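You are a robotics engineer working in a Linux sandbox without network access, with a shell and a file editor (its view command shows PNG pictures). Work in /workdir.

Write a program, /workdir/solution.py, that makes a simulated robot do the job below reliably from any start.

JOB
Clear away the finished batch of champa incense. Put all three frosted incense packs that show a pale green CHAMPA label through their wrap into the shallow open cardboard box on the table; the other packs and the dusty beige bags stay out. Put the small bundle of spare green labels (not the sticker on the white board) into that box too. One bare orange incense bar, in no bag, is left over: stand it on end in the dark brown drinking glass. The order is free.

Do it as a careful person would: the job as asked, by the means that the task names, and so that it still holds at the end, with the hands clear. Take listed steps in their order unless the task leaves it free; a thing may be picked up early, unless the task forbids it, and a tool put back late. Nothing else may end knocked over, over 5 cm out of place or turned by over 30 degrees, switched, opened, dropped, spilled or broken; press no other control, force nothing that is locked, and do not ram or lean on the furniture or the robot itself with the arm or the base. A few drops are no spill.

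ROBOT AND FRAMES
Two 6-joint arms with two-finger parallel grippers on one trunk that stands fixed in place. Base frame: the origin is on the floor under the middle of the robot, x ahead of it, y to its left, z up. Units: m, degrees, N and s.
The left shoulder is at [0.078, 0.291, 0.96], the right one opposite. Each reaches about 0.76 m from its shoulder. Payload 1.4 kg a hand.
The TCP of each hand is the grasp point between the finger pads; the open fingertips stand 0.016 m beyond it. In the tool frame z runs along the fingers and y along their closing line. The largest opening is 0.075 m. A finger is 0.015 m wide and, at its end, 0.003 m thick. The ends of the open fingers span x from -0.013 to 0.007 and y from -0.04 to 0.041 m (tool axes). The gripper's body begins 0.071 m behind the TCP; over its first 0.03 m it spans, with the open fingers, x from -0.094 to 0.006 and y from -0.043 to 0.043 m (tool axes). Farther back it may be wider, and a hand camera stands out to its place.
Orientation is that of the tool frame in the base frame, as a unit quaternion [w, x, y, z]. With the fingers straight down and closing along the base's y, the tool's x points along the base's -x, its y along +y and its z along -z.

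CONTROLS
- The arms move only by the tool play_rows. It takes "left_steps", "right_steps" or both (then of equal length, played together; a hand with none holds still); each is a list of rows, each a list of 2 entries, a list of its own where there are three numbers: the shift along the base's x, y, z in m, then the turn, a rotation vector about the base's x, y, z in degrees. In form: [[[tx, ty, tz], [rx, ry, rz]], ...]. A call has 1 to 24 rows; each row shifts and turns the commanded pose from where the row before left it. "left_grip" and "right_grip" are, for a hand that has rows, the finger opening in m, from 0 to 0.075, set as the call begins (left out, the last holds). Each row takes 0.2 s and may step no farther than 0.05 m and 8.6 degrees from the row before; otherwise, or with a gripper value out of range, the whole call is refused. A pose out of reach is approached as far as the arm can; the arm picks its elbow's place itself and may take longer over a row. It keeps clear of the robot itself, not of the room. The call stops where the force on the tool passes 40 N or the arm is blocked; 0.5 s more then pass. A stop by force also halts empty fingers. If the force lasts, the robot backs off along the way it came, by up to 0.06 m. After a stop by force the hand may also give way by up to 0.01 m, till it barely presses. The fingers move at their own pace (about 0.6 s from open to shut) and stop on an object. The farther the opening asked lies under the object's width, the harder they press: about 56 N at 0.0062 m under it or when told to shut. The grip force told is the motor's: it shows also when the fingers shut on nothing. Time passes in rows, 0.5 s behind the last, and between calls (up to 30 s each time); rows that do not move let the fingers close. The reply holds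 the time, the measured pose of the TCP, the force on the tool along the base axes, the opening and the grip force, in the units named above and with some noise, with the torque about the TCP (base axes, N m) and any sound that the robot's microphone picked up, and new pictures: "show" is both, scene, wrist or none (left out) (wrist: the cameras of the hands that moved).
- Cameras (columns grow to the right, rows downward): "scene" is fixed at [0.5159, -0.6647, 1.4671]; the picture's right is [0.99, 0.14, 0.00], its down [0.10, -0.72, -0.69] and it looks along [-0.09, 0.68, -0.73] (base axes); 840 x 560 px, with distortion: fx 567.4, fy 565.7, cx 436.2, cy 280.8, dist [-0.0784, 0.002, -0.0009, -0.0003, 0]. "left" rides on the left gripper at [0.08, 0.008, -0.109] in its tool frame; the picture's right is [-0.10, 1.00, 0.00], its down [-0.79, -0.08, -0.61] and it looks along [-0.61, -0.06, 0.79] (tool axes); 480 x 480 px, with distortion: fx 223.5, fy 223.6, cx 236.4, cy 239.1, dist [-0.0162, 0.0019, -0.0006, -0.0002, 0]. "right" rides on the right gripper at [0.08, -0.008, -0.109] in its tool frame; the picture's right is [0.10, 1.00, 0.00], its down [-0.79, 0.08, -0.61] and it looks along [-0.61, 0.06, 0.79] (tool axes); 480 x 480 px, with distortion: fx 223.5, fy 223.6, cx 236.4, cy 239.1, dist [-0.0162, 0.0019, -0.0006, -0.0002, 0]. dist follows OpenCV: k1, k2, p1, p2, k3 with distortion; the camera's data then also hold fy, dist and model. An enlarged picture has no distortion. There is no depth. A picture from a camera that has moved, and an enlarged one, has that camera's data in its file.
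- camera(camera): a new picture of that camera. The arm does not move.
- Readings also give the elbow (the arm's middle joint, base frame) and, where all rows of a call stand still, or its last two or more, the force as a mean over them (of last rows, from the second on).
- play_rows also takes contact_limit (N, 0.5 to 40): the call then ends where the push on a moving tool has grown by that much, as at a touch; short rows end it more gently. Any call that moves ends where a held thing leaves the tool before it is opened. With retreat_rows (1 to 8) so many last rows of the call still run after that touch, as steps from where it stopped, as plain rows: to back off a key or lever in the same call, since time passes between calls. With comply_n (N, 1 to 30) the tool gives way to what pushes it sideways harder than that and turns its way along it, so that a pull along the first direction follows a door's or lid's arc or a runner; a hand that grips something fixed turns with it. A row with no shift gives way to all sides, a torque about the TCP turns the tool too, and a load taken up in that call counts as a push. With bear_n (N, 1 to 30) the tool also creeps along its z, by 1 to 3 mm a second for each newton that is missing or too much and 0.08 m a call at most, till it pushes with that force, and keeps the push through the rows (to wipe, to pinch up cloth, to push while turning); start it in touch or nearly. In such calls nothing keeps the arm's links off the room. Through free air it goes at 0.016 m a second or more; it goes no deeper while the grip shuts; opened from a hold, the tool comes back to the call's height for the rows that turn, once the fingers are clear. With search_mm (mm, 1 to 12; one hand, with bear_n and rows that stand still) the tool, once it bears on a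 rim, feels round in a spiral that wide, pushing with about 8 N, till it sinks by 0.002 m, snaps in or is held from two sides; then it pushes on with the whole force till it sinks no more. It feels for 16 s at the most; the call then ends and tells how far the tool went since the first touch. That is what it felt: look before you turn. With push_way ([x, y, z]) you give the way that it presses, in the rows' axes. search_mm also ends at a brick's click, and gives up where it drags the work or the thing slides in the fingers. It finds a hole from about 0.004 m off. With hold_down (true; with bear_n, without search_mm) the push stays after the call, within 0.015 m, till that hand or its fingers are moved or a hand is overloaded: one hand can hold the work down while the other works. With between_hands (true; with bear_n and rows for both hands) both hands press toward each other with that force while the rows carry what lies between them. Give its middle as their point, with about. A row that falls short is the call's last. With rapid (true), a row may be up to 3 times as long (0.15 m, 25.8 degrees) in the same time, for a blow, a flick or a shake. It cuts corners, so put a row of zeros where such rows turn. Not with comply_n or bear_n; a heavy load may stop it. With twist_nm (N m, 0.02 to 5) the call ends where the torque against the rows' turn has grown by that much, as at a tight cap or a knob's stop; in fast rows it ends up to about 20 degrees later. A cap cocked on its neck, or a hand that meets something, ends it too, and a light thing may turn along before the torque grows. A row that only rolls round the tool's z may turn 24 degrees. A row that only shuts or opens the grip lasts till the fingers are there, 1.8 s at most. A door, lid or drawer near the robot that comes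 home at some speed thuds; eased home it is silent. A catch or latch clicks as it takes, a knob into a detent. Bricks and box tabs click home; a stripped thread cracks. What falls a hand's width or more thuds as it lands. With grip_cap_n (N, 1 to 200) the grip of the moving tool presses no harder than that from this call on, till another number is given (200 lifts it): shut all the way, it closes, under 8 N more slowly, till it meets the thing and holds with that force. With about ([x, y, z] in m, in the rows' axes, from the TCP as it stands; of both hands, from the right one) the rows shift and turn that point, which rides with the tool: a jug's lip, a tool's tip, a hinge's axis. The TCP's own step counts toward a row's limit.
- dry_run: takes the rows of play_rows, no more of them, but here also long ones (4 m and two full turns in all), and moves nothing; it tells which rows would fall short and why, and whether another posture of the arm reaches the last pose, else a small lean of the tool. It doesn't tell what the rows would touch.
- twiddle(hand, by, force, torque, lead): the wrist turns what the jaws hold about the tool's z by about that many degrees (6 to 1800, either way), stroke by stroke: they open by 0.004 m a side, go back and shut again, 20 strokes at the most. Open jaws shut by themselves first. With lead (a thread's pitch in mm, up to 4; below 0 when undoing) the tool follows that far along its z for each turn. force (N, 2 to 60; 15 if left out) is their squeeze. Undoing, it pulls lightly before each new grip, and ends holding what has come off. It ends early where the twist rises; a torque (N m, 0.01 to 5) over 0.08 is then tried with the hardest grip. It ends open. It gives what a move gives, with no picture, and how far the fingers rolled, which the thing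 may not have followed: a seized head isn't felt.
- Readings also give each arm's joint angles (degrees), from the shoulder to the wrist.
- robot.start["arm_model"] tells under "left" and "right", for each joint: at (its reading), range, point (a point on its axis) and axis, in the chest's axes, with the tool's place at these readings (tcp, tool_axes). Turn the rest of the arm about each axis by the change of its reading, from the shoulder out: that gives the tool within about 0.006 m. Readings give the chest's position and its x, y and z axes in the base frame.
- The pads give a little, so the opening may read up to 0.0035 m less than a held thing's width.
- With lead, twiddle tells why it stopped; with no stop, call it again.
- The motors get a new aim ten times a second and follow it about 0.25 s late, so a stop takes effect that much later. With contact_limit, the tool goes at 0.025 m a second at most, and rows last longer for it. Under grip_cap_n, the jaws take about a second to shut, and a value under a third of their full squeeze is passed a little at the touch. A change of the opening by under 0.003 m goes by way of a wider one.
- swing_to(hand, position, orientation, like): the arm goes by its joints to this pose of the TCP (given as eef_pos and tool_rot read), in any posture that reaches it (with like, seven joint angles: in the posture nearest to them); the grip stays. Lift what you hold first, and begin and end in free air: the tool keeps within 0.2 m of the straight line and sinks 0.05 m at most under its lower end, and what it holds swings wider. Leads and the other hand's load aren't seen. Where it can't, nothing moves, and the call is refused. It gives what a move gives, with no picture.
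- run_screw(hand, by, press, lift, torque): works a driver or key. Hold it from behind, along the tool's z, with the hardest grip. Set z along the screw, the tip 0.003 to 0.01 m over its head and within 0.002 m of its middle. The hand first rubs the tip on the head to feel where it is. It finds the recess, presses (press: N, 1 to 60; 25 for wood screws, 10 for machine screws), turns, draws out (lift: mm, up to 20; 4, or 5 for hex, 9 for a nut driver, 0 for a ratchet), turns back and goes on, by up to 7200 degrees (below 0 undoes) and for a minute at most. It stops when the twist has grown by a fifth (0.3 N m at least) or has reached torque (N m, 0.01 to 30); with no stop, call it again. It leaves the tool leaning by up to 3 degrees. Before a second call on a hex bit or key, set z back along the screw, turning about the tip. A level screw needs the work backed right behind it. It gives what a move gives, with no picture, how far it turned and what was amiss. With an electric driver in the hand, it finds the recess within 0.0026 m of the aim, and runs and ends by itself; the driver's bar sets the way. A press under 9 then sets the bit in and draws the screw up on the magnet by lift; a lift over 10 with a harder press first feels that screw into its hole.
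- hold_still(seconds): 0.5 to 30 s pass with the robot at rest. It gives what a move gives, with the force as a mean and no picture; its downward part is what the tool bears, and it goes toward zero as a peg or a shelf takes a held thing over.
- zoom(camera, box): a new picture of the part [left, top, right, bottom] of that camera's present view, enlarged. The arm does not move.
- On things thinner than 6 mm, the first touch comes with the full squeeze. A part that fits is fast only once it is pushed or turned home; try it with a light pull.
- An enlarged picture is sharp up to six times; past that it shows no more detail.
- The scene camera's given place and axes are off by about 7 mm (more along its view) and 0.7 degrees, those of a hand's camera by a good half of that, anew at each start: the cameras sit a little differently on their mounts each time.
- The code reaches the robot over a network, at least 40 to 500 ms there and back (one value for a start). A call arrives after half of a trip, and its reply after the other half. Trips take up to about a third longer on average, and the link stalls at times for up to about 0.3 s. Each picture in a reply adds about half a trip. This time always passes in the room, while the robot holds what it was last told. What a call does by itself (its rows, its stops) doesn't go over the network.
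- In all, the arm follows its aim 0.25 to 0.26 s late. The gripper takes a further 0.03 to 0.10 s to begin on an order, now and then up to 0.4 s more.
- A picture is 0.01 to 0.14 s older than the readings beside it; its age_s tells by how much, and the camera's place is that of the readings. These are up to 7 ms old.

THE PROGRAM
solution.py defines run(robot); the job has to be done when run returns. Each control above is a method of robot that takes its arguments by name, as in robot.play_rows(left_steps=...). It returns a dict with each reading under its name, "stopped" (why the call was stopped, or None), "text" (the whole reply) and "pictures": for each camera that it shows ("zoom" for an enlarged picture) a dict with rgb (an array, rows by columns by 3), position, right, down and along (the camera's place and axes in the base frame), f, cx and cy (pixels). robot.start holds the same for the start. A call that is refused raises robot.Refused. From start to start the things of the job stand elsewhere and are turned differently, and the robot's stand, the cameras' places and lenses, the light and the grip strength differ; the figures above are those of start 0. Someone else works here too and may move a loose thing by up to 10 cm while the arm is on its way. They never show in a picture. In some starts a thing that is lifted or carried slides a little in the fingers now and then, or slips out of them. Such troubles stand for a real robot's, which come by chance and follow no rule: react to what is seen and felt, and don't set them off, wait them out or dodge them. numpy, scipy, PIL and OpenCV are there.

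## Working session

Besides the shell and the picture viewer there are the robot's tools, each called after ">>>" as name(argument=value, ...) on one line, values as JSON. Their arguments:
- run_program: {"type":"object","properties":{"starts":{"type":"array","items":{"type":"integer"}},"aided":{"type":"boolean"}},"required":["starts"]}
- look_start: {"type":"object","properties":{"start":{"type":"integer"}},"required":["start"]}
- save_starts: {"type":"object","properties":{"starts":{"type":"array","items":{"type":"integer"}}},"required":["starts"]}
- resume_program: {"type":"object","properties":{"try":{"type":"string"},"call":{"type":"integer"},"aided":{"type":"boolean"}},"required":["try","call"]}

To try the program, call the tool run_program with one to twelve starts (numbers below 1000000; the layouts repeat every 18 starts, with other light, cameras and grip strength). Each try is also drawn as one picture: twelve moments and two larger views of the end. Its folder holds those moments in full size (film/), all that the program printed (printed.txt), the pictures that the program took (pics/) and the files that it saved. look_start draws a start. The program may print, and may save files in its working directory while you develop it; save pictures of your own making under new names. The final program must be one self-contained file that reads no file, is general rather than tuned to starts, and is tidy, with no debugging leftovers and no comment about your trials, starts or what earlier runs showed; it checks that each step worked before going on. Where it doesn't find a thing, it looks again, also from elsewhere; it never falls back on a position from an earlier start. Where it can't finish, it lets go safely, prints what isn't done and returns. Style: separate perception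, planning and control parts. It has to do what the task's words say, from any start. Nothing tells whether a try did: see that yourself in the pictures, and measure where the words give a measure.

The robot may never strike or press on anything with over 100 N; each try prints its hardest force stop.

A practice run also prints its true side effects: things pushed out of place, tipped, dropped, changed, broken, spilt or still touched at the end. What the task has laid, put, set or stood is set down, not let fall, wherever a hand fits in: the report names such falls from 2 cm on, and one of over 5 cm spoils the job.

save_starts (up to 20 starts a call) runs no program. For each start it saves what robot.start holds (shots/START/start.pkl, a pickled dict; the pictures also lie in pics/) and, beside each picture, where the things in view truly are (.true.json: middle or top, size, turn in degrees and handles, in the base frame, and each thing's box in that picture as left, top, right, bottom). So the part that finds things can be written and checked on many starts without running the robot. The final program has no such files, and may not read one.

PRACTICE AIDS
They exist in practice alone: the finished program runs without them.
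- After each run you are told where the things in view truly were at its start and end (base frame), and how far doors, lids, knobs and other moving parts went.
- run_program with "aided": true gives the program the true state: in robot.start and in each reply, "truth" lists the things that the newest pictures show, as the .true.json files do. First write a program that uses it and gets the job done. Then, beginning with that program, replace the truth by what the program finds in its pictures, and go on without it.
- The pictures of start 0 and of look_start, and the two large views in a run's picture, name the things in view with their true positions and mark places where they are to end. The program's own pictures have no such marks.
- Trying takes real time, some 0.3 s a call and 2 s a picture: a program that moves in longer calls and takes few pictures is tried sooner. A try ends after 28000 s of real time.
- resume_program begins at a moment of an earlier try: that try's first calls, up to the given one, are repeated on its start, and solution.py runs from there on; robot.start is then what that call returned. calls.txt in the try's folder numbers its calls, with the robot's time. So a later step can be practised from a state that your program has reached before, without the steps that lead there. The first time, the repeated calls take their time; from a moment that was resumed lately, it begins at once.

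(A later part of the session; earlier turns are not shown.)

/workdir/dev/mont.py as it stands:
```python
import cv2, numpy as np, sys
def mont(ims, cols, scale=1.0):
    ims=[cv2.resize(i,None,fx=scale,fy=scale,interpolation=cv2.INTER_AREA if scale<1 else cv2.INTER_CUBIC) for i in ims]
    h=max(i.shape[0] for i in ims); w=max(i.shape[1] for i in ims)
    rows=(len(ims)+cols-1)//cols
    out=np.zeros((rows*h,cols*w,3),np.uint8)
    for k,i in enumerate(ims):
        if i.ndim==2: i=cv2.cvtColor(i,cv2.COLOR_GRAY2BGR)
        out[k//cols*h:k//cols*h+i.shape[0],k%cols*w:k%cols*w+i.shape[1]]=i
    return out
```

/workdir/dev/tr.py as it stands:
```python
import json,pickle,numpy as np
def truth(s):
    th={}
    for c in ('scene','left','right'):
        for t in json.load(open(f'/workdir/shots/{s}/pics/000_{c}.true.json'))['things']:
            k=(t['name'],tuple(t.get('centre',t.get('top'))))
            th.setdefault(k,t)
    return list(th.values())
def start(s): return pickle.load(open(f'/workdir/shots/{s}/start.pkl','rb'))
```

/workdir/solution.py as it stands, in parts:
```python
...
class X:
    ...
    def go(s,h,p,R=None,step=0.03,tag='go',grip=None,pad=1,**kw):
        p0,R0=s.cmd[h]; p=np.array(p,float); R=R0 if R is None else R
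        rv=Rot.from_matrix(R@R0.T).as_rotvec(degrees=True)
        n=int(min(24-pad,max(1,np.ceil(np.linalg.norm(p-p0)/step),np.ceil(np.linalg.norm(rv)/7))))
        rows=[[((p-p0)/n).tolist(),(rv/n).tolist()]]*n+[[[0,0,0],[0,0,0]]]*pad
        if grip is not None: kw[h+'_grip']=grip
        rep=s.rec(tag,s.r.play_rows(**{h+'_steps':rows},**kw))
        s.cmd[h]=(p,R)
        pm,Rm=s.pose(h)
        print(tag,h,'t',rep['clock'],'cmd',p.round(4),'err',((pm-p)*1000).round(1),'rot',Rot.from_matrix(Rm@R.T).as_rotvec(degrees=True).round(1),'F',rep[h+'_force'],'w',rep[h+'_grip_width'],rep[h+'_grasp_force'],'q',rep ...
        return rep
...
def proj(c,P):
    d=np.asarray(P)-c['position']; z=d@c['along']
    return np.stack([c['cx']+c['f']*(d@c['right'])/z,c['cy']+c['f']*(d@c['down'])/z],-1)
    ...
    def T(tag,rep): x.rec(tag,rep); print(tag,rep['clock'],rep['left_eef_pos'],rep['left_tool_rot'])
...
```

View /workdir/pics/a.png

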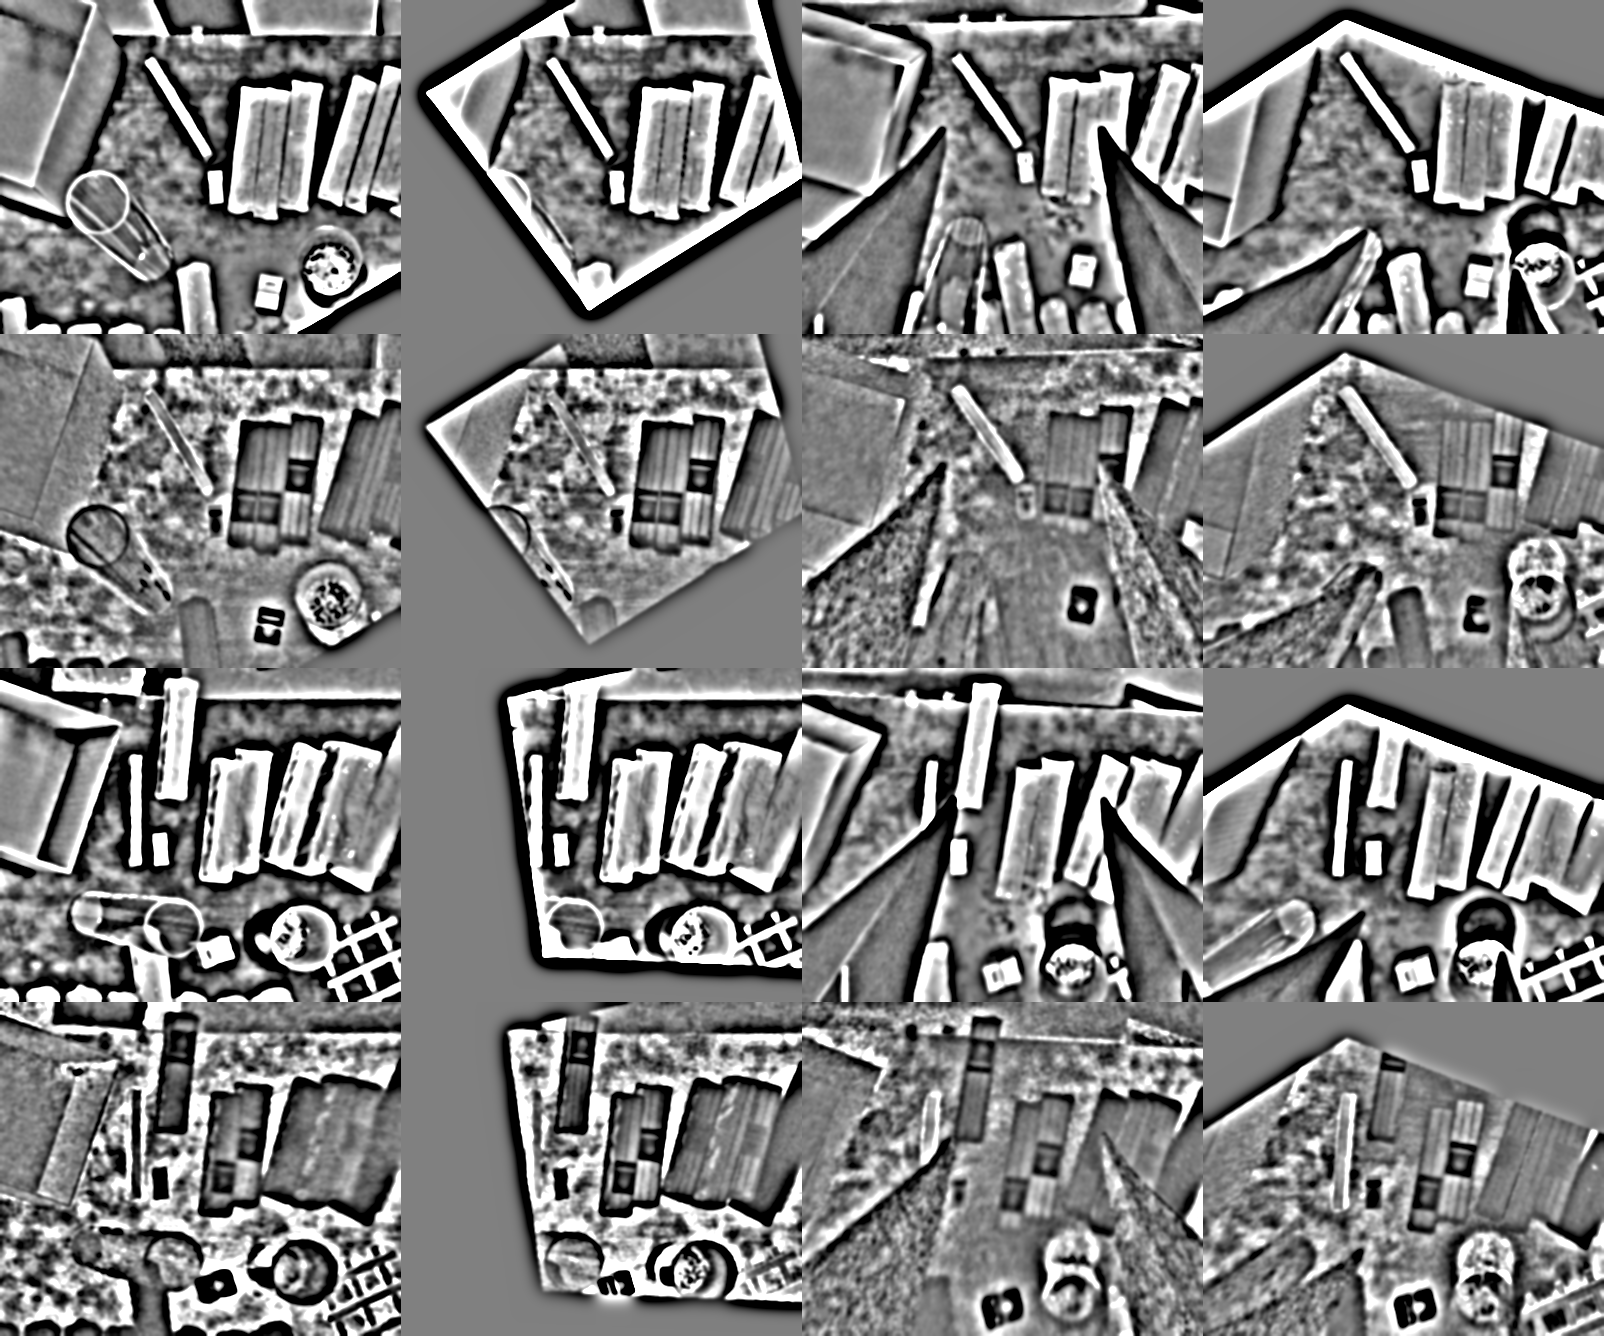

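```bash
mkdir -p /workdir/src; cd /workdir/src; cat > 00_head.py <<'E'
"""Clear away a batch of champa incense.

The three CHAMPA packs and the bundle of spare labels go into the cardboard box, and the bare
bar is stood on end in the glass.  The file has five parts: geometry, perception, planning,
control and the job itself.  Lengths are in metres and angles in radians unless a name says
otherwise; all poses are in the robot's base frame.
"""
import itertools
from dataclasses import dataclass, field, replace

import cv2
import numpy as np
from scipy import ndimage
from scipy.optimize import least_squares
from scipy.spatial.transform import Rotation

cv2.setNumThreads(1)

E
cat > 10_geometry.py <<'E'
# ======================================================================================
# Geometry: the robot's build and the sizes of the things
# ======================================================================================

DEG = np.pi / 180
UP = np.array([0.0, 0.0, 1.0])
HANDS = ("left", "right")
SIDE = {"left": 1, "right": -1}

TABLE_Z = 0.75
WORK_AREA = (0.14, 0.86, -0.50, 0.44)        # x0, x1, y0, y1: what the arms can get at

MAX_OPENING = 0.075
FINGER_TIP = 0.016                           # how far the fingertips stand beyond the TCP
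# A finger's cross-sections in the tool frame: z, x from, x to, thickness.
FINGER_SECTIONS = np.array([(0.016, -0.006, 0.004, 0.002), (0.0, -0.013, 0.006, 0.006),
                            (-0.02, -0.032, 0.007, 0.012), (-0.04, -0.06, 0.007, 0.019),
                            (-0.055, -0.094, 0.007, 0.024), (-0.075, -0.094, 0.007, 0.024)])
HAND_CAMERA = np.array([0.088, 0.0, -0.119])
SHOULDER = np.array([0.06, 0.3, 0.96])       # the left arm's first axis; the right is opposite
SHOULDER_OFFSET = 0.02
UPPER_ARM = 0.264
FOREARM = (0.245, 0.06)
WRIST_LINK = 0.074
WRIST_IN_TOOL = np.array([-0.044, 0.0, -0.1662])


def unit(angle):
    """The level unit vector(s) at this heading."""
    return np.stack([np.cos(angle), np.sin(angle)], -1)


def wrap(angle, period=2 * np.pi):
    return (angle + period / 2) % period - period / 2


def turn(vector):
    """Rotation matrix of a rotation vector."""
    return Rotation.from_rotvec(vector).as_matrix()


def turn_between(first, second):
    """The rotation vector, in base axes, that takes one orientation to another."""
    return Rotation.from_matrix(second @ first.T).as_rotvec()


def tool_axes(heading, pitch=0.0, roll=0.0):
    """A tool that points down with its camera behind it, leaning ahead and then to the left."""
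    angles = np.stack(np.broadcast_arrays(heading, -np.asarray(pitch, float), roll), -1)
    matrices = Rotation.from_euler("ZYX", angles.reshape(-1, 3)).as_matrix()
    return (matrices * [-1, 1, -1]).reshape(angles.shape[:-1] + (3, 3))


def read_pose(reply, hand):
    w, x, y, z = reply[hand + "_tool_rot"]
    return np.array(reply[hand + "_eef_pos"], float), Rotation.from_quat([x, y, z, w]).as_matrix()


def between(first, second, count):
    return np.linspace(np.asarray(first, float), np.asarray(second, float), count)


def finger_rings(opening, side):
    """The corners of one finger's cross-sections in the tool frame."""
    inner = side * opening / 2
    return np.array([[(a, inner, z), (b, inner, z), (b, inner + side * t, z), (a, inner + side * t, z)]
                     for z, a, b, t in FINGER_SECTIONS])


def arm_spheres(reply, hand):
    """Spheres (x, y, z, radius) that enclose an arm and its hand as they now stand."""
    position, axes = read_pose(reply, hand)
    shoulder = SHOULDER * [1, SIDE[hand], 1]
    elbow = np.array(reply[hand + "_elbow"])
    reach = reply[hand + "_grip_width"] / 2
    in_tool = [(-0.044, 0, -0.24, 0.07), (-0.044, 0, -0.166, 0.1), (-0.044, 0, -0.1, 0.078),
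               (0.03, 0, -0.122, 0.026), (0.06, 0, -0.122, 0.026), (*HAND_CAMERA, 0.032)]
    for side in (-1, 1):
        in_tool += [(-0.002, side * (reach + 0.003), 0.004, 0.016),
                    (-0.013, side * (reach + 0.006), -0.02, 0.026),
                    (-0.016, side * (reach + 0.011), -0.052, 0.032),
                    (-0.066, side * (reach + 0.011), -0.062, 0.036)]
    spheres = np.array(in_tool)
    spheres[:, :3] = position + spheres[:, :3] @ axes.T
    links = np.vstack([between(shoulder, elbow, 6), between(elbow, spheres[0, :3], 7)])
    return np.vstack([spheres, np.c_[links, np.full(len(links), 0.075)]])


E
cat > 20_views.py <<'E'
# ======================================================================================
# Perception: pictures, their resampling onto level planes, and the cameras' true places
# ======================================================================================

class Grid:
    """A raster over a level rectangle; rows run along its heading, columns to the left of it."""

    def __init__(self, centre, size, step, heading=0.0):
        self.step, self.heading = step, heading
        self.shape = tuple(int(round(s / step)) | 1 for s in size)
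        self.centre = np.array(centre[:2], float)
        self.axes = np.array([unit(heading), unit(heading + np.pi / 2)])
        self.middle = (np.array(self.shape) - 1) / 2

    @classmethod
    def over(cls, area, step):
        x0, x1, y0, y1 = area
        return cls(((x0 + x1) / 2, (y0 + y1) / 2), (x1 - x0, y1 - y0), step)

    def place(self, cells):
        return self.centre + (np.asarray(cells) - self.middle) * self.step @ self.axes

    def cell(self, places):
        return (np.asarray(places)[..., :2] - self.centre) @ self.axes.T / self.step + self.middle

    def places(self):
        return self.place(np.moveaxis(np.indices(self.shape), 0, -1))


def at_height(places, z):
    places = np.asarray(places, float)[..., :2]
    return np.concatenate([places, np.broadcast_to(z, places.shape[:-1])[..., None]], -1)


class Rig:
    """How far a camera's carrier truly lies from where it is read, in the carrier's axes."""

    def __init__(self):
        self.error = np.zeros(6)             # rotation vector, shift


class View:
    """One picture, the pose that it was taken from, and which of its pixels the robot hides."""

    def __init__(self, picture, camera, rig, reply):
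        self.camera, self.rig, self.own_error = camera, rig, np.zeros(6)
        self.focal = np.array([picture["f"], picture.get("fy", picture["f"])], float)
        self.middle = np.array([picture["cx"], picture["cy"]], float)
        self.distortion = list(picture.get("dist", [0, 0, 0, 0, 0]))
        self.read_origin = np.array(picture["position"], float)
        self.read_axes = np.array([picture["right"], picture["down"], picture["along"]], float).T
        self.carrier = read_pose(reply, camera) if camera in HANDS else (self.read_origin, np.eye(3))
        rgb = np.asarray(picture["rgb"], np.uint8)
        self.pixels = np.dstack([rgb, np.full(rgb.shape[:2], 255, np.uint8)])
        self._hide_robot(reply)

    def pose(self, error=None):
        """The camera's true origin and axes."""
        error = self.rig.error + self.own_error if error is None else error
        pivot, frame = self.carrier
        rotation = turn(frame @ error[:3])
        return pivot + frame @ error[3:] + rotation @ (self.read_origin - pivot), rotation @ self.read_axes

    def project(self, points, error=None):
        origin, axes = self.pose(error)
        local = (np.asarray(points) - origin) @ axes
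        depth = np.maximum(local[..., 2], 1e-4)
        x, y = local[..., 0] / depth, local[..., 1] / depth
        k1, k2, p1, p2, _ = self.distortion
        r2 = np.minimum(x * x + y * y, 3.0)
        gain = 1 + k1 * r2 + k2 * r2 * r2
        x, y = (x * gain + 2 * p1 * np.clip(x * y, -3, 3) + p2 * (r2 + 2 * np.minimum(x * x, 3)),
                y * gain + 2 * p2 * np.clip(x * y, -3, 3) + p1 * (r2 + 2 * np.minimum(y * y, 3)))
        return np.clip(np.stack([x, y], -1) * self.focal + self.middle, -9999, 9999)

    def sample(self, points, blur=0.0):
        """Colours at an array of points (two leading axes), and whether each is truly seen."""
        pixels = cv2.GaussianBlur(self.pixels, (0, 0), blur) if blur > 0.4 else self.pixels
        taken = cv2.remap(pixels, self.project(points).astype(np.float32), None, cv2.INTER_LINEAR)
        return taken[..., :3].astype(np.float32), taken[..., 3] > 240

    def ortho(self, grid, z):
        """The picture as it would look from straight above if all lay at height z."""
        return self.sample(at_height(grid.places(), z), 0.4 * grid.step / self.pixel_size(grid.centre))

    def pixel_size(self, place):
        origin, axes = self.pose()
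        return max((at_height(place, TABLE_Z) - origin) @ axes[:, 2], 0.15) / self.focal[0]

    def hide(self, points, margin=2, error=None):
        """Mark the outline of these points as hidden."""
        mask = np.ascontiguousarray(self.pixels[..., 3])
        hull = cv2.convexHull(self.project(np.reshape(points, (-1, 3)), error).astype(np.int32))
        cv2.fillConvexPoly(mask, hull, 0)
        cv2.polylines(mask, [hull], True, 0, 2 * margin)
        self.pixels[..., 3] = mask

    def _hide_robot(self, reply):
        origin, axes = self.pose()
        circle = unit(np.arange(12) * np.pi / 6)
        for hand in HANDS:
            if hand == self.camera:
                position, tool = self.carrier
                for side in (-1, 1):
                    rings = position + finger_rings(reply[hand + "_grip_width"], side) @ tool.T
                    for k in range(len(rings) - 1):
                        self.hide(rings[k:k + 2], int(0.045 * self.focal[0]), np.zeros(6))
                plate = np.array(list(itertools.product((-0.094, 0.01), (-0.06, 0.06), (-0.07, -0.1))))
                self.hide(position + plate @ tool.T, 8, np.zeros(6))
                continue
            for *centre, radius in arm_spheres(reply, hand):
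                ray = centre - origin
                if ray @ axes[:, 2] > 1.2 * radius:
                    across = np.linalg.svd(ray[None])[2][1:]
                    self.hide(centre + 1.05 * radius * circle @ across)


def blur_seen(values, seen, sigma):
    """A Gaussian mean over the seen cells alone."""
    weight = cv2.GaussianBlur(seen.astype(np.float32), (0, 0), sigma) + 1e-4
    if values.ndim == 3:
        seen, weight = seen[..., None], weight[..., None]
    return cv2.GaussianBlur((values * seen).astype(np.float32), (0, 0), sigma) / weight


def log_colour(rgb):
    return np.log(rgb + 6.0)


def texture(view, grid, z):
    """Fine pattern of brightness and of red against green, with its contrast levelled."""
    rgb, seen = view.ortho(grid, z)
    logs = log_colour(rgb)
    planes = np.dstack([logs.mean(2), 3 * (logs[..., 0] - logs[..., 1])])
    fine = blur_seen(planes, seen, 0.002 / grid.step) - blur_seen(planes, seen, 0.010 / grid.step)
    contrast = np.sqrt(blur_seen(fine * fine, seen, 0.008 / grid.step) + 0.03 ** 2)
    return (fine / contrast * seen[..., None]).astype(np.float32), seen


class Registration:
    """Finds the cameras' true poses by matching hand pictures of the table with scene pictures."""

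    PLANE = TABLE_Z + 0.006
    SCENE_SPREAD = np.array([0.6 * DEG] * 3 + [0.007] * 3)
    HAND_SPREAD = np.array([3.0 * DEG] * 3 + [0.003] * 3)
    POSTURE_SPREAD = np.array([0.7 * DEG] * 3 + [0.002] * 3)

    def __init__(self, rigs):
        self.rigs = rigs
        self.matches = {}                    # hand view -> (scene view, rays of the one, of the other)

    def add(self, pairs):
        """Take in (scene view, hand view) pairs, matching from coarse to fine."""
        for step, patch, reach, slack in ((0.004, 0.09, 0.1, 0.008), (0.003, 0.07, 0.03, 0.004),
                                          (0.002, 0.05, 0.012, 0.002), (0.002, 0.05, 0.008, 0.0012)):
            for scene, view in pairs:
                self.matches[view] = (scene, *self._match(scene, view, step, patch, reach))
            self._solve(slack)

    def _match(self, scene, view, step, patch, reach):
        grid = Grid(view.carrier[0], (0.9, 1.0), step)
        (fixed, fixed_seen), (moving, moving_seen) = (texture(v, grid, self.PLANE) for v in (scene, view))
        half, search = int(patch / step / 2), int(reach / step)
        origin = view.pose()[0]
        found = []
        for i, j in itertools.product(*(range(half + search, n - half - search, half) for n in grid.shape)):
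            box = np.s_[i - half:i + half + 1, j - half:j + half + 1]
            oblique = np.linalg.norm(grid.place((i, j)) - origin[:2]) / (origin[2] - TABLE_Z)
            if oblique > 1.9 or moving_seen[box].mean() < 0.7 or fixed_seen[box].mean() < 0.6:
                continue
            around = fixed[i - half - search:i + half + search + 1, j - half - search:j + half + search + 1]
            scores = cv2.matchTemplate(around, moving[box], cv2.TM_CCOEFF_NORMED)
            peak = np.unravel_index(scores.argmax(), scores.shape)
            if scores[peak] > 0.4 and all(0 < p < 2 * search for p in peak):
                found.append((i, j, *(refine_peak(scores, peak) - search)))
        found = np.array(found).reshape(-1, 4)
        if search * step > 0.05 and len(found):
            found = found[self._consensus(found, 0.012 / step)]
        places = grid.place(found[:, :2] + found[:, 2:]), grid.place(found[:, :2])
        return [(at_height(p, self.PLANE) - v.pose()[0]) @ v.pose()[1] for p, v in zip(places, (scene, view))]

    @staticmethod
    def _consensus(found, tolerance):
        """The matches that agree with the best-supported smooth field of shifts."""
        random = np.random.default_rng(0)
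        basis = np.c_[found[:, :2] - found[:, :2].mean(0), np.ones(len(found))]
        best = np.zeros(len(found), bool)
        for _ in range(600):
            some = random.integers(len(found), size=3)
            model = np.linalg.lstsq(basis[some], found[some, 2:], rcond=None)[0]
            agree = np.linalg.norm(basis @ model - found[:, 2:], axis=1) < tolerance
            if np.abs(model[:2]).max() < 0.3 and agree.sum() > best.sum():
                best = agree
        return best

    def _misses(self, view, scene_error, hand_error, slack):
        """How far the matched rays miss each other, allowing for the unknown height of things."""
        scene, *rays = self.matches[view]
        hits, leans = [], []
        for camera, error, ray in zip((scene, view), (scene_error, hand_error), rays):
            origin, axes = camera.pose(error)
            ray = ray @ axes.T
            leans.append(ray[:, :2] / np.minimum(ray[:, 2:], -1e-3))
            hits.append(origin[:2] + leans[-1] * (self.PLANE - origin[2]))
        miss, parallax = hits[0] - hits[1], leans[0] - leans[1]
        length = np.linalg.norm(parallax, axis=1) + 1e-6
        along = parallax / length[:, None]
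        return np.c_[(miss * along).sum(1) / np.hypot(slack, 0.005 * length),
                     (miss[:, 0] * along[:, 1] - miss[:, 1] * along[:, 0]) / slack]

    def _solve(self, slack):
        views, names = list(self.matches), ("scene",) + HANDS
        spread = np.array([self.SCENE_SPREAD] + [self.HAND_SPREAD] * 2 + [self.POSTURE_SPREAD] * len(views))

        def residuals(scaled):
            errors = scaled.reshape(-1, 6) * spread
            parts = [scaled]
            for view, own in zip(views, errors[3:]):
                miss = self._misses(view, errors[0], errors[names.index(view.camera)] + own, slack)
                size = np.linalg.norm(miss, axis=1, keepdims=True) + 1e-9
                parts.append((0.5 * miss / size * np.sqrt(4 * np.log1p(size ** 2 / 4))).ravel())
            return np.concatenate(parts)

        start = np.array([self.rigs[n].error for n in names] + [v.own_error for v in views])
        errors = least_squares(residuals, (start / spread).ravel(), max_nfev=30).x.reshape(-1, 6) * spread
        for name, error in zip(names, errors):
            self.rigs[name].error = error
        for view, error in zip(views, errors[3:]):
            view.own_error = error

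    def support(self, view):
        """How many of a hand picture's matches fit the solution."""
        misses = self._misses(view, self.rigs["scene"].error, view.rig.error + view.own_error, 0.0015)
        return int((np.linalg.norm(misses, axis=1) < 1.5).sum())


def refine_peak(scores, peak):
    """The place of a maximum between the cells, from a parabola along each axis."""
    place = np.array(peak, float)
    for axis, step in enumerate(np.eye(scores.ndim, dtype=int)):
        if 0 < peak[axis] < scores.shape[axis] - 1:
            before, here, after = (scores[tuple(peak + k * step)] for k in (-1, 0, 1))
            place[axis] += (before - after) / (2 * min(before - 2 * here + after, -1e-9))
    return place


E
cat > /workdir/dev/build.py <<'E'
import glob,sys
src=''.join(open(f).read() for f in sorted(glob.glob('/workdir/src/[0-9]*.py'))).rstrip()+'\n'
open('/workdir/dev/sol.py','w').write(src)
if len(sys.argv)>1:
    open('/workdir/solution.py','w').write(src+''.join('\n\n'+open('/workdir/dev/'+a).read() for a in sys.argv[1:] if a!='final'))
E
cd /workdir/dev; python build.py; cat > t2.py <<'E'
from sol import *
import pickle,time,sys
from mont import mont
import tr
np.set_printoptions(precision=1,suppress=True,linewidth=200)
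def fmt(e): return np.r_[np.degrees(e[:3]),e[3:]*1000]
def barerr(v,s):
    out=[]
    for t in tr.truth(s):
        if t['name'] in('incense bar','bundle of champa labels'):
            g=Grid(t['centre'],(0.26,0.26) if 'bar' in t['name'] else (0.11,0.11),0.001); rgb,seen=v.ortho(g,0.7555); L=log_colour(rgb)
            m=((L[...,0]-L[...,2]>0.6)&(L[...,0]-L[...,1]>0.2)&(rgb[...,0]>90)) if 'bar' in t['name'] else (rgb[...,1]>110)
            n,lab,st,c=cv2.connectedComponentsWithStats(m.astype(np.uint8))
            if n<2: continue
            k=1+np.argmin(np.linalg.norm(c[1:]-g.middle,axis=1)+1000*(st[1:,4]<600))
            r=cv2.minAreaRect(np.argwhere(lab==k).astype(np.float32))
            out.append(((g.place(r[0])-t['centre'][:2])*1000,np.array(r[1])))
    return out
if __name__=='__main__':
  for s in (8,0,10,6):
    L=pickle.load(open(f'../runs/004_start{s}/log.pkl','rb'))
    rigs={n:Rig() for n in('scene',)+HANDS}; st=L[0][1]
    sc=View(st['pictures']['scene'],'scene',rigs['scene'],st)
    print(s,'raw',barerr(sc,s))
    reg=Registration(rigs); t=time.time()
    vs=[View(st['pictures'][h],h,rigs[h],st) for h in HANDS]
    reg.add([(sc,v) for v in vs]); print('t',time.time()-t)
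    for n in rigs: print(' ',n,fmt(rigs[n].error))
    print(' start only',barerr(sc,s),[reg.support(v) for v in vs])
    for k in (5,6,7,8,9,11,13,14,15,16,17):
        r=L[k][1]; h=list(r['pictures'])[0]; vs.append(View(r['pictures'][h],h,rigs[h],r))
    reg.add([(sc,v) for v in vs[2:]])
    for n in rigs: print(' ',n,fmt(rigs[n].error))
    for v in vs: print('   ',v.camera,(v.carrier[0]*100).round(),np.degrees(v.carrier[1][:,2]).round(),fmt(v.own_error),reg.support(v),len(reg.matches[v][1]))
    print(' all',barerr(sc,s))
E
python t2.py
```

```text
8 raw [(array([ 1.9, 10.3]), array([168.4,  16. ])), (array([-1.,  6.]), array([35.3, 49.4]))]
t 2.021024703979492
  scene [-0.2  0.3 -0.4 -5.1 -0.8 -3.7]
  left [ 0.7 -3.6  2.2  1.5  0.9  0.3]
  right [ 3.1  3.1 -0.2 -2.4 -0.8 -0.8]
 start only [(array([-8.7, 10.5]), array([169.4,  15.8])), (array([-9.8,  4.9]), array([35.2, 49.5]))] [146, 107]
  scene [-0.5  0.4 -0.4 -1.1  0.8 -3.1]
  left [ 0.3 -3.1  2.1  0.4  0.1  0.8]
  right [ 1.   5.3  0.4  3.9  1.9 -1.1]
    left [ 31.  13. 101.] [ -0.  -0. -57.] [ 0.6 -0.5  0.3  1.9  0.7 -2.5] 145 200
    right [ 26.  -9. 101.] [  1.   0. -57.] [ 2.5 -1.9 -0.3 -4.8 -4.9 -3. ] 103 134
    left [ 40.  20. 100.] [  4.  -1. -57.] [-0.7 -0.   0.3  0.4 -0.3 -1.3] 147 205
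    left [47. 20. 99.] [  6.  -1. -57.] [-0.5 -0.   0.3 -0.5 -0.1  0.3] 162 208
    left [47. 19. 98.] [  5.  -1. -57.] [-0.2  0.1  0.  -0.5  1.6  1.6] 143 186
    left [47. 18. 90.] [  5.  -1. -57.] [-0.1 -0.1 -0.   0.2  0.9  2. ] 90 115
    left [46. 23. 82.] [  1.  -0. -57.] [ 0.  -0.   0.3 -0.5 -0.8  1.7] 49 57
    left [63. 22. 91.] [ 33.  -9. -46.] [ 0.9  0.4 -1.  -0.8 -2.  -1.5] 44 55
    right [ 40. -20. 100.] [  5.   1. -57.] [-1.  -0.4  0.3 -0.1  3.5 -5. ] 136 193
    right [ 50. -19.  98.] [ 12.   3. -56.] [-1.   1.2 -0.2  6.9  6.5  5.4] 122 177
    right [ 50. -18.  98.] [ 13.   4. -56.] [-0.3 -0.4  0.  -0.1  3.   0.3] 138 185
    right [41. -3. 93.] [  5.   2. -57.] [ 1.  -0.1 -0.1 -2.8 -6.4 -2. ] 97 127
    right [ 59. -14.  99.] [ 38.  14. -41.] [-1.1  1.8  0.4  2.6 -0.8  3.9] 107 131
 all [(array([-9.4,  8. ]), array([171.1,  16.2])), (array([-8. ,  3.5]), array([35.3, 49.8]))]
0 raw [(array([ -5., -23.]), array([156.,  10.])), (array([-11.5, -23.6]), array([32. , 44.7]))]
t 1.8545186519622803
  scene [ 0.4  0.5 -0.8 -1.4 14.5  2.1]
  left [-2.5  1.6 -3.   0.3  1.2 -1.1]
  right [ 5.8  4.1 -3.9 -0.6 -3.9  1.1]
 start only [(array([-31.5,   4. ]), array([ 10.1, 105.1])), (array([-7.9, -0.3]), array([32.3, 45.5]))] [131, 90]
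  scene [ 0.6  0.  -0.5 -2.   5.7  9. ]
  left [-1.   2.3 -3.4  6.7  3.4 -5.6]
  right [ 2.4  6.5 -5.   7.4 -3.8  3. ]
    left [ 30.  15. 101.] [  0.  -0. -57.] [-1.7 -1.  -0.1 -2.7  1.7 -1.3] 127 206
    right [ 26.  -9. 101.] [  0.   1. -57.] [ 3.2 -2.7  0.6 -5.5 -2.5 -0.8] 83 119
    left [ 40.  20. 100.] [  5.  -1. -57.] [-0.2 -0.2  0.2  1.2 -1.3 -0.4] 165 252
    left [48. 19. 98.] [  8.  -2. -57.] [ 0.2 -0.1  0.3 -0.4 -1.1 -0.2] 165 232
    left [48. 18. 98.] [  9.  -2. -57.] [ 0.  -0.2 -0.  -1.5 -0.4 -0.9] 180 236
    left [47. 18. 89.] [  5.  -1. -57.] [ 0.3  0.4  0.3  1.2  2.6 -1. ] 79 124
    left [46. 23. 82.] [  1.  -0. -57.] [ 0.   0.1 -0.1  1.4  1.9 -0.9] 44 57
    left [63. 22. 90.] [ 32.  -8. -47.] [ 1.2  1.  -0.7  3.8 -2.   2.2] 53 65
    right [ 40. -20. 100.] [  5.   1. -57.] [-1.2 -0.1 -0.1 -2.4  2.9 -5.4] 164 208
    right [ 50. -19.  99.] [ 14.   3. -55.] [-1.2  2.9 -0.2  8.9  3.9  4.8] 190 238
    right [ 50. -16.  99.] [ 15.   4. -55.] [-1.  -0.1  0.1 -0.3 -0.4  0.2] 221 275
    right [40. -2. 93.] [  5.   2. -57.] [ 1.8 -0.6 -0.  -3.1 -6.9 -1.2] 153 211
    right [ 58. -13. 100.] [ 38.  14. -41.] [-1.4  1.1 -0.7  5.7  1.3  3.7] 92 168
 all [(array([-2.5,  6.4]), array([ 10.5, 159.2])), (array([-2.2,  7.6]), array([32.9, 46.2]))]
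10 raw [(array([-16.8,  -0.9]), array([173.1,  17.9])), (array([-19.1,  -0.9]), array([34.4, 49.3]))]
t 1.9068596363067627
  scene [-0.5 -0.1 -0.7 -2.3 -2.1 -0.4]
  left [ 1.   1.1 -6.5  3.2  0.8 -0.2]
  right [ 3.8  1.8 -1.6 -3.6 -0.5  3.1]
 start only [(array([-15.1,  -0.7]), array([172.6,  18.3])), (array([-16.4,  -4.9]), array([34.3, 48.9]))] [201, 211]
  scene [-0.5  0.1 -0.6  7.4 -0.8  3.6]
  left [ 1.8  0.9 -7.1  3.8  0.6 -1.5]
  right [ 2.5  3.4 -2.  -1.5  1.9  1.3]
    left [ 29.  16. 103.] [ -0.  -1. -57.] [-0.9  0.2  0.   0.2  1.7 -1.8] 199 257
    right [ 26.  -8. 101.] [  0.   0. -57.] [ 1.5 -1.5  0.1 -4.9 -3.2  0.3] 209 263
    left [ 40.  20. 100.] [  5.  -1. -57.] [ 0.  -0.1  0.1 -1.2  0.1  0.2] 155 193
    left [47. 20. 98.] [  6.  -1. -57.] [ 0.2  0.  -0.  -0.6 -0.3  0.9] 147 167
    left [47. 18. 98.] [  6.  -1. -57.] [ 0.1  0.1 -0.3 -0.6  1.6  0.4] 142 165
    left [47. 18. 90.] [  5.  -1. -57.] [ 0.3 -0.1 -0.4  0.6  0.7 -0.3] 97 108
    left [46. 23. 82.] [  1.  -0. -57.] [ 0.5 -0.6  0.1  1.3 -1.6 -0.5] 61 73
    left [63. 22. 91.] [ 32.  -8. -47.] [-0.1  0.5  0.1  1.9 -1.9  0.4] 27 42
    right [ 40. -20. 100.] [  5.   1. -57.] [-0.5 -0.2 -0.1  1.9  2.3 -1.1] 184 208
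    right [ 48. -20.  98.] [  8.   2. -57.] [-1.   0.2  0.2  1.2  2.5  0.4] 152 190
    right [ 48. -18.  98.] [  9.   2. -57.] [-0.8  0.1  0.3  0.1  0.6 -0.3] 164 189
    right [41. -3. 92.] [  5.   2. -57.] [ 1.3  0.4 -0.4 -0.9 -3.   0.8] 121 151
    right [ 59. -14.  99.] [ 38.  13. -41.] [-0.4  1.2 -0.3  1.9  1.6  0.4] 16 34
 all [(array([-12.7,   0.4]), array([174.4,  18.3])), (array([-11.6,  -2.4]), array([34.5, 49.3]))]
6 raw [(array([-13.,  10.]), array([176.1,  17.1])), (array([-11.3,  13.8]), array([50.4, 36.2]))]
t 1.9628865718841553
  scene [-0.7 -0.2  0.  -4.5 -0.5 -5.8]
  left [ 3.1 -0.8 -1.4 -0.3 -2.7 -1.1]
  right [ 1.4 -3.2 -4.5 -0.6  2.8 -1.7]
 start only [(array([-4.1, -5.1]), array([172.2,  17.1])), (array([-7.3, -4.5]), array([49.4, 35.1]))] [125, 159]
  scene [ -0.5  -0.6  -0.3 -11.1  -3.7  -6.2]
  left [ 3.2 -2.1 -1.2 -3.4 -2.1  0.8]
  right [ 2.6 -3.  -4.5 -1.1  4.9 -1.8]
    left [ 31.  13. 101.] [ -0.  -0. -57.] [-0.1  0.9  0.   0.2 -2.6  0.4] 125 177
    right [ 30. -16. 101.] [  1.   0. -57.] [-1.1 -0.7  0.  -2.1  0.3  1.8] 158 210
    left [ 40.  20. 100.] [  5.  -1. -57.] [-0.  -0.2 -0.1 -1.6  0.1  1.5] 113 197
    left [47. 20. 98.] [  5.  -1. -57.] [ 0.1 -0.4 -0.1 -1.8  0.3  1.4] 115 186
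    left [47. 19. 98.] [  5.  -1. -57.] [ 0.1 -0.5 -0.3 -1.1  2.2  0.6] 116 183
    left [47. 18. 90.] [  5.  -1. -57.] [ 0.2 -0.  -0.1 -0.8  1.1 -0.4] 78 120
    left [46. 23. 83.] [  1.  -0. -57.] [ 0.4  0.1  0.6  2.  -1.   0. ] 33 49
    left [63. 22. 91.] [ 33.  -8. -46.] [-0.5  0.  -0.1  1.6 -1.  -3.1] 49 84
    right [ 40. -20. 100.] [  4.   1. -57.] [ 0.4  0.2 -0.2 -0.9  0.4 -0.8] 132 184
    right [ 47. -20.  99.] [  6.   1. -57.] [ 0.8  0.3 -0.1  0.4  1.1 -1.2] 102 137
    right [ 47. -19.  98.] [  5.   1. -57.] [ 0.8  0.2  0.1  0.1 -0.3 -1.2] 90 139
    right [41. -3. 92.] [  5.   2. -57.] [-0.4 -0.5 -0.1  1.2  1.1  0.5] 115 148
    right [ 59. -14.  99.] [ 38.  13. -41.] [-0.2  0.4  0.1  0.8 -0.4  0.1] 60 84
 all [(array([-1. , -6.5]), array([170.1,  16.2])), (array([-5.6, -5.6]), array([49.2, 34.9]))]
```

```bash
cd /workdir/dev; cat > t3.py <<'E'
from t2 import *
def twists(m,q,chest,tcp,R0):
    R=np.eye(3); t=np.zeros(3); J=[]
    for a,p,d in zip(m['axis'],m['point'],np.array(q)-m['at']):
        if np.linalg.norm(a)<.5: continue
        a=np.array(a)/np.linalg.norm(a); p=np.array(p)
        A=R@a; P=R@p+t+chest
        J.append(np.r_[R0.T@A,R0.T@np.cross(A,tcp-P)])
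        Ri=turn(a*np.radians(d)); t=t+R@(p-Ri@p); R=R@Ri
    return np.array(J).T
Registration.POSTURE_SPREAD=np.array([2*DEG]*3+[0.01]*3)
for s in (8,0,10,6):
    L=pickle.load(open(f'../runs/004_start{s}/log.pkl','rb'))
    rigs={n:Rig() for n in('scene',)+HANDS}; st=L[0][1]
    sc=View(st['pictures']['scene'],'scene',rigs['scene'],st)
    reg=Registration(rigs)
    vs=[View(st['pictures'][h],h,rigs[h],st) for h in HANDS]; rs=[st,st]
    reg.add([(sc,v) for v in vs])
    for k in (5,6,7,8,9,11,13,14,15,16,17):
        r=L[k][1]; h=list(r['pictures'])[0]; vs.append(View(r['pictures'][h],h,rigs[h],r)); rs.append(r)
    reg.add([(sc,v) for v in vs[2:]])
    me=np.r_[np.mean([b[0] for b in barerr(sc,s)],0)/1000,0]
    print(s,me*1000)
    for h in HANDS:
        E=[];J=[];Q=[]
        for v,r in zip(vs,rs):
            if v.camera!=h: continue
            e=v.rig.error+v.own_error; e[3:]-=v.carrier[1].T@me; E.append(e)
            J.append(np.c_[twists(st['arm_model'][h],r[h+'_joint angles'],np.array(st['chest position']),*v.carrier),np.eye(6)]); Q.append(r[h+'_joint angles'])
        W=np.r_[[1/(0.3*DEG)]*3,[1/0.0015]*3]; pr=np.r_[[3*DEG]*6,[0.3*DEG]*3,[0.003]*3]
        A=np.vstack([j*W[:,None] for j in J]+[np.diag(1/pr)]); b=np.r_[np.concatenate([e*W for e in E]),np.zeros(12)]
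        x=np.linalg.lstsq(A,b,rcond=None)[0]
        print(' ',h,'joints',np.degrees(x[:6]),'mount',fmt(x[6:]))
        for e,j,q in zip(E,J,Q): print('     ',np.round(q).astype(int),fmt(e),'res',fmt(e-j@x))
E
python t3.py
```

```text
8 [-9.9  4.3  0. ]
  left joints [ 1.3  1.1 -0.8 -2.5  0.5 -0.5] mount [ 0.6 -0.5 -0.  -0.4  3.2  1.4]
      [30 14  0 81 85 90 30] [  0.9  -3.4   2.1 -12.7  -6.7   4. ] res [-0.4 -0.7  0.3 -2.7  1.3 -1.7]
      [16 24  0 70 81 90  1] [ -0.6  -3.3   2.  -11.8  -6.    5.8] res [-0.8 -0.5  0.2  2.5 -2.7 -1.2]
      [14 43  0 43 88 90 -1] [ -0.3  -2.9   2.1 -14.2  -4.7   7.8] res [-0.5 -0.1  0.3 -0.6 -0.4 -0.6]
      [16 44  0 42 88 90  1] [  0.1  -2.8   1.9 -13.7  -2.8   9.6] res [-0.2  0.   0.1 -0.4  1.9  1.1]
      [16 42  0 66 67 90  1] [  0.7  -3.4   1.7 -11.3  -2.6   9.9] res [ 0.5 -0.7 -0.1  1.8  2.1  1.6]
      [ 9 45  0 78 56 90  2] [  1.3  -2.7   1.9 -12.   -7.1   9.5] res [ 1.1  0.1  0.1  0.7 -2.6  1.3]
      [ 7 48  0 57 38 86 -6] [  1.5  -1.4   0.7 -11.9  -5.1  10.3] res [ 0.9  1.3 -1.  -1.4  1.2  0. ]
  right joints [-0.2  4.3 -4.8  6.4  0.6 -0.2] mount [ -0.6   0.2  -0.  -19.2   3.1   0.7]
      [41 11  0 85 83 90 41] [  3.6   3.8  -0.3 -20.1  -5.8   1.5] res [-0.2 -0.3 -0.3 -3.3 -2.8  2.1]
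      [16 24  0 69 81 90  1] [  0.    5.3   0.4 -12.4   2.8   1.5] res [-0.2 -0.8  0.4 -0.9  3.1 -1.9]
      [14 43  0 44 80 90 -1] [ 0.3  6.7 -0.4 -0.1  6.6 15.1] res [ 0.2  0.6 -0.4  5.4  6.9  5.2]
      [16 44  0 43 80 90  1] [ 0.6  5.   0.1 -8.6  2.4  8.1] res [ 0.4 -1.   0.1 -3.4  3.1 -2.1]
      [36 44  0 54 76 92 21] [  1.7   5.5   0.1 -12.2 -12.    2.6] res [-0.4  0.   0.2 -3.1 -7.7 -6.7]
      [16 33  0 68 34 87 -3] [-0.5  7.7  0.   0.1 -2.4 17. ] res [-0.4  1.7 -0.2  0.5 -1.9  3.6]
0 [-4.  -0.8  0. ]
  left joints [ 0.6  1.8 -0.2  0.9  1.1  3.8] mount [ 0.3 -0.2 -0.  -7.2  0.9 -6. ]
      [28 11  0 86 83 90 28] [-2.5  1.5 -3.3 -9.2 -0.9  2.8] res [-0.6 -0.  -0.2 -3.5  0.1  1.3]
      [17 24  0 70 81 90  2] [-1.1  2.1 -3.  -3.7 -4.4  6. ] res [-0.2 -0.2  0.1  0.7 -1.8  2.7]
      [14 44  0 44 85 90 -1] [-0.9  2.5 -3.1 -4.3 -7.9  4.7] res [-0.1  0.1  0.  -1.6 -4.3 -1.2]
      [16 44  0 42 84 90  1] [-0.8  2.2 -3.3 -3.6 -4.1  4. ] res [ 0.1 -0.2 -0.1 -1.1 -0.5 -1.9]
      [16 42  0 66 67 90  1] [-0.1  2.2 -2.5  1.3  4.1  3.2] res [ 0.8 -0.1  0.7  2.3  7.5 -2.2]
      [ 9 45  0 78 56 90  2] [-0.4  1.9 -3.3  0.6 -0.3  1. ] res [ 0.5 -0.4 -0.1  0.3  2.7 -4. ]
      [ 7 48  0 59 38 85 -6] [-0.3  3.1 -4.1  8.  -9.1 10.2] res [-0.1  0.6 -0.6  1.2 -3.4  3.8]
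  right joints [-0.1  4.9 -3.1  6.   1.5 -4.9] mount [ -0.5  -0.2  -0.1 -15.4   5.1  -3.4]
      [40 10  0 87 83 90 41] [  5.6   4.6  -4.7 -17.  -10.4   8.9] res [-0.2 -0.   0.1 -5.3 -1.9  3.9]
      [17 24  0 70 81 90  2] [ 1.4  6.8 -5.  -4.9  0.2  6.3] res [ 0.1 -0.7 -0.1 -1.5  4.3 -3.5]
      [14 41  0 46 78 90 -1] [ 1.   9.5 -5.1 11.3  1.6 20.9] res [ 0.   2.  -0.2  7.   5.3  3.6]
      [17 42  0 44 78 90  2] [ 1.3  6.7 -4.8  1.5 -4.6 14.5] res [-0.1 -0.8  0.1 -3.3  0.1 -3.4]
      [38 45  0 54 76 92 22] [  4.1   6.1  -5.   -4.1 -17.3   9.3] res [ 0.2 -0.3  0.1 -3.5 -7.5 -7.5]
      [17 32  0 69 35 88 -2] [ 0.4  7.1 -4.8 19.7 -2.8 24.6] res [-0.5 -0.4 -0.2  2.6  1.   6. ]
10 [-11.1  -4.8   0. ]
  left joints [-0.8  0.8  0.9 -0.8 -1.4  6.1] mount [ 0.6 -0.  -0.1 -9.8  5.8 -2.7]
      [27  9  0 84 88 90 26] [  1.    1.1  -7.1 -13.1   2.8   5.1] res [-0.4 -0.3 -0.1 -2.2  2.7  1. ]
      [16 24  0 70 81 90  1] [  1.9   0.9  -7.  -11.6   4.    7.3] res [ 0.  -0.  -0.1 -1.8  2.3  1.5]
      [14 43  0 43 88 90 -1] [ 2.   0.9 -7.1 -9.4  3.   7.8] res [ 0.1  0.1 -0.2  0.4  0.4  1.2]
      [16 44  0 42 88 90  1] [ 1.9  1.1 -7.4 -9.4  5.5  7.1] res [ 0.1  0.2 -0.4  0.4  2.7  0.4]
      [16 42  0 66 67 90  1] [ 2.1  0.7 -7.6 -7.3  4.4  4.5] res [ 0.2 -0.2 -0.6  0.   1.7 -2.1]
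      [ 9 45  0 78 56 90  2] [ 2.6 -0.2 -7.2 -6.  -0.1  3.1] res [ 0.6 -1.1 -0.2 -0.1 -2.7 -3. ]
      [ 7 49  0 57 39 86 -6] [ 1.6  2.  -5.3 -0.7 -1.2  6. ] res [ 0.   1.3  1.6  0.8 -5.6  0.3]
  right joints [ 0.1  2.7 -0.3  1.4  1.7 -1.8] mount [  0.3   0.1  -0.1 -20.3  11.6  -5. ]
      [42 13  0 83 84 90 42] [  4.    1.9  -1.9 -25.5   4.4   9.5] res [-0.   0.1  0.2 -4.3 -1.3  2.4]
      [16 24  0 69 81 90  2] [  2.1   3.   -2.2 -14.4   9.2   9.4] res [ 0.  -0.8 -0.1  2.   2.8  0.5]
      [14 44  0 43 84 90 -1] [  1.6   3.5  -1.8 -13.4   9.9  10.7] res [-0.2 -0.4  0.2  0.1  3.2 -1.7]
      [16 44  0 43 84 90  1] [  1.7   3.4  -1.7 -15.    6.8  10.3] res [-0.3 -0.4  0.3 -1.5  0.3 -2.3]
      [36 44  0 56 75 92 21] [  3.6   3.9  -2.7 -18.2  -1.1   8.8] res [ 0.4  1.  -0.5 -4.3 -5.6 -4. ]
      [16 33  0 68 35 88 -2] [ 2.2  4.4 -2.1  2.9 10.4 15.9] res [ 0.5  0.5 -0.2  3.   3.5  3.7]
6 [-3.8 -7.2  0. ]
  left joints [-1.3 -0.9  3.6 -4.4 -2.5  0.5] mount [ 0.6 -0.4 -0.  -4.2 -0.1 -5.4]
      [30 15  0 81 84 90 30] [  3.   -0.9  -1.8 -12.8  -3.2   4.7] res [-0.5 -0.3  0.  -4.2  0.1 -0.8]
      [16 24  0 70 81 90  1] [  3.1  -1.9  -1.7 -12.5   1.3   5.8] res [ 0.1  0.2  0.1 -3.8  1.1  0.1]
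      [14 43  0 43 88 90 -1] [  3.   -2.2  -1.8 -11.6   0.8   6. ] res [ 0.1 -0.1  0.1 -0.7 -1.3  1.6]
      [16 44  0 42 88 90  1] [ 3.1 -2.9 -1.9 -6.9  4.1  7. ] res [ 0.2 -0.8 -0.1  4.2  2.2  2.7]
      [16 42  0 66 67 90  1] [ 3.7 -2.3 -2.2 -5.4  4.9  3.2] res [ 0.8 -0.2 -0.3  1.1  2.9 -1.4]
      [ 9 45  0 78 56 90  2] [ 3.3 -2.9 -1.2 -1.5  1.4  4.6] res [ 0.3 -0.9  0.7  2.9 -0.2  0.6]
      [ 7 48  0 57 38 86 -6] [ 1.7 -0.6 -1.9 -3.6  1.  -3.8] res [-0.4  1.7 -0.5 -0.5 -4.9 -4.2]
  right joints [ 1.9  0.9  0.4 -3.7  3.2 -3. ] mount [ 0.1 -0.3 -0.1  2.7  7.5 -5.9]
      [27  9  0 87 83 90 27] [  1.4  -3.5  -5.  -14.   11.7   5.1] res [-0.4  0.3  0.  -4.3 -0.   2.1]
      [16 24  0 70 82 90  2] [  2.9  -2.6  -5.3 -13.3  11.3   2.5] res [-0.2  0.2 -0.3 -2.   3.1 -0.8]
      [14 43  0 43 88 90 -1] [ 3.4 -2.7 -5.1 -9.7 13.3  2. ] res [ 0.3 -0.1 -0.1  1.6  3.4 -2.2]
      [16 44  0 42 88 90  1] [ 3.4 -2.9 -4.9 -9.9 11.9  1.6] res [ 0.4 -0.2  0.1  1.2  1.5 -2.7]
      [36 44  0 56 75 92 21] [ 2.  -3.9 -5.  -6.  10.6  4.4] res [-0.1 -0.2 -0.   0.8 -4.2 -0.4]
      [16 32  0 69 34 88 -3] [ 2.  -2.9 -4.4 -1.5 11.8  7.2] res [ 0.  -0.3  0.2  3.4 -1.8  2.7]
```

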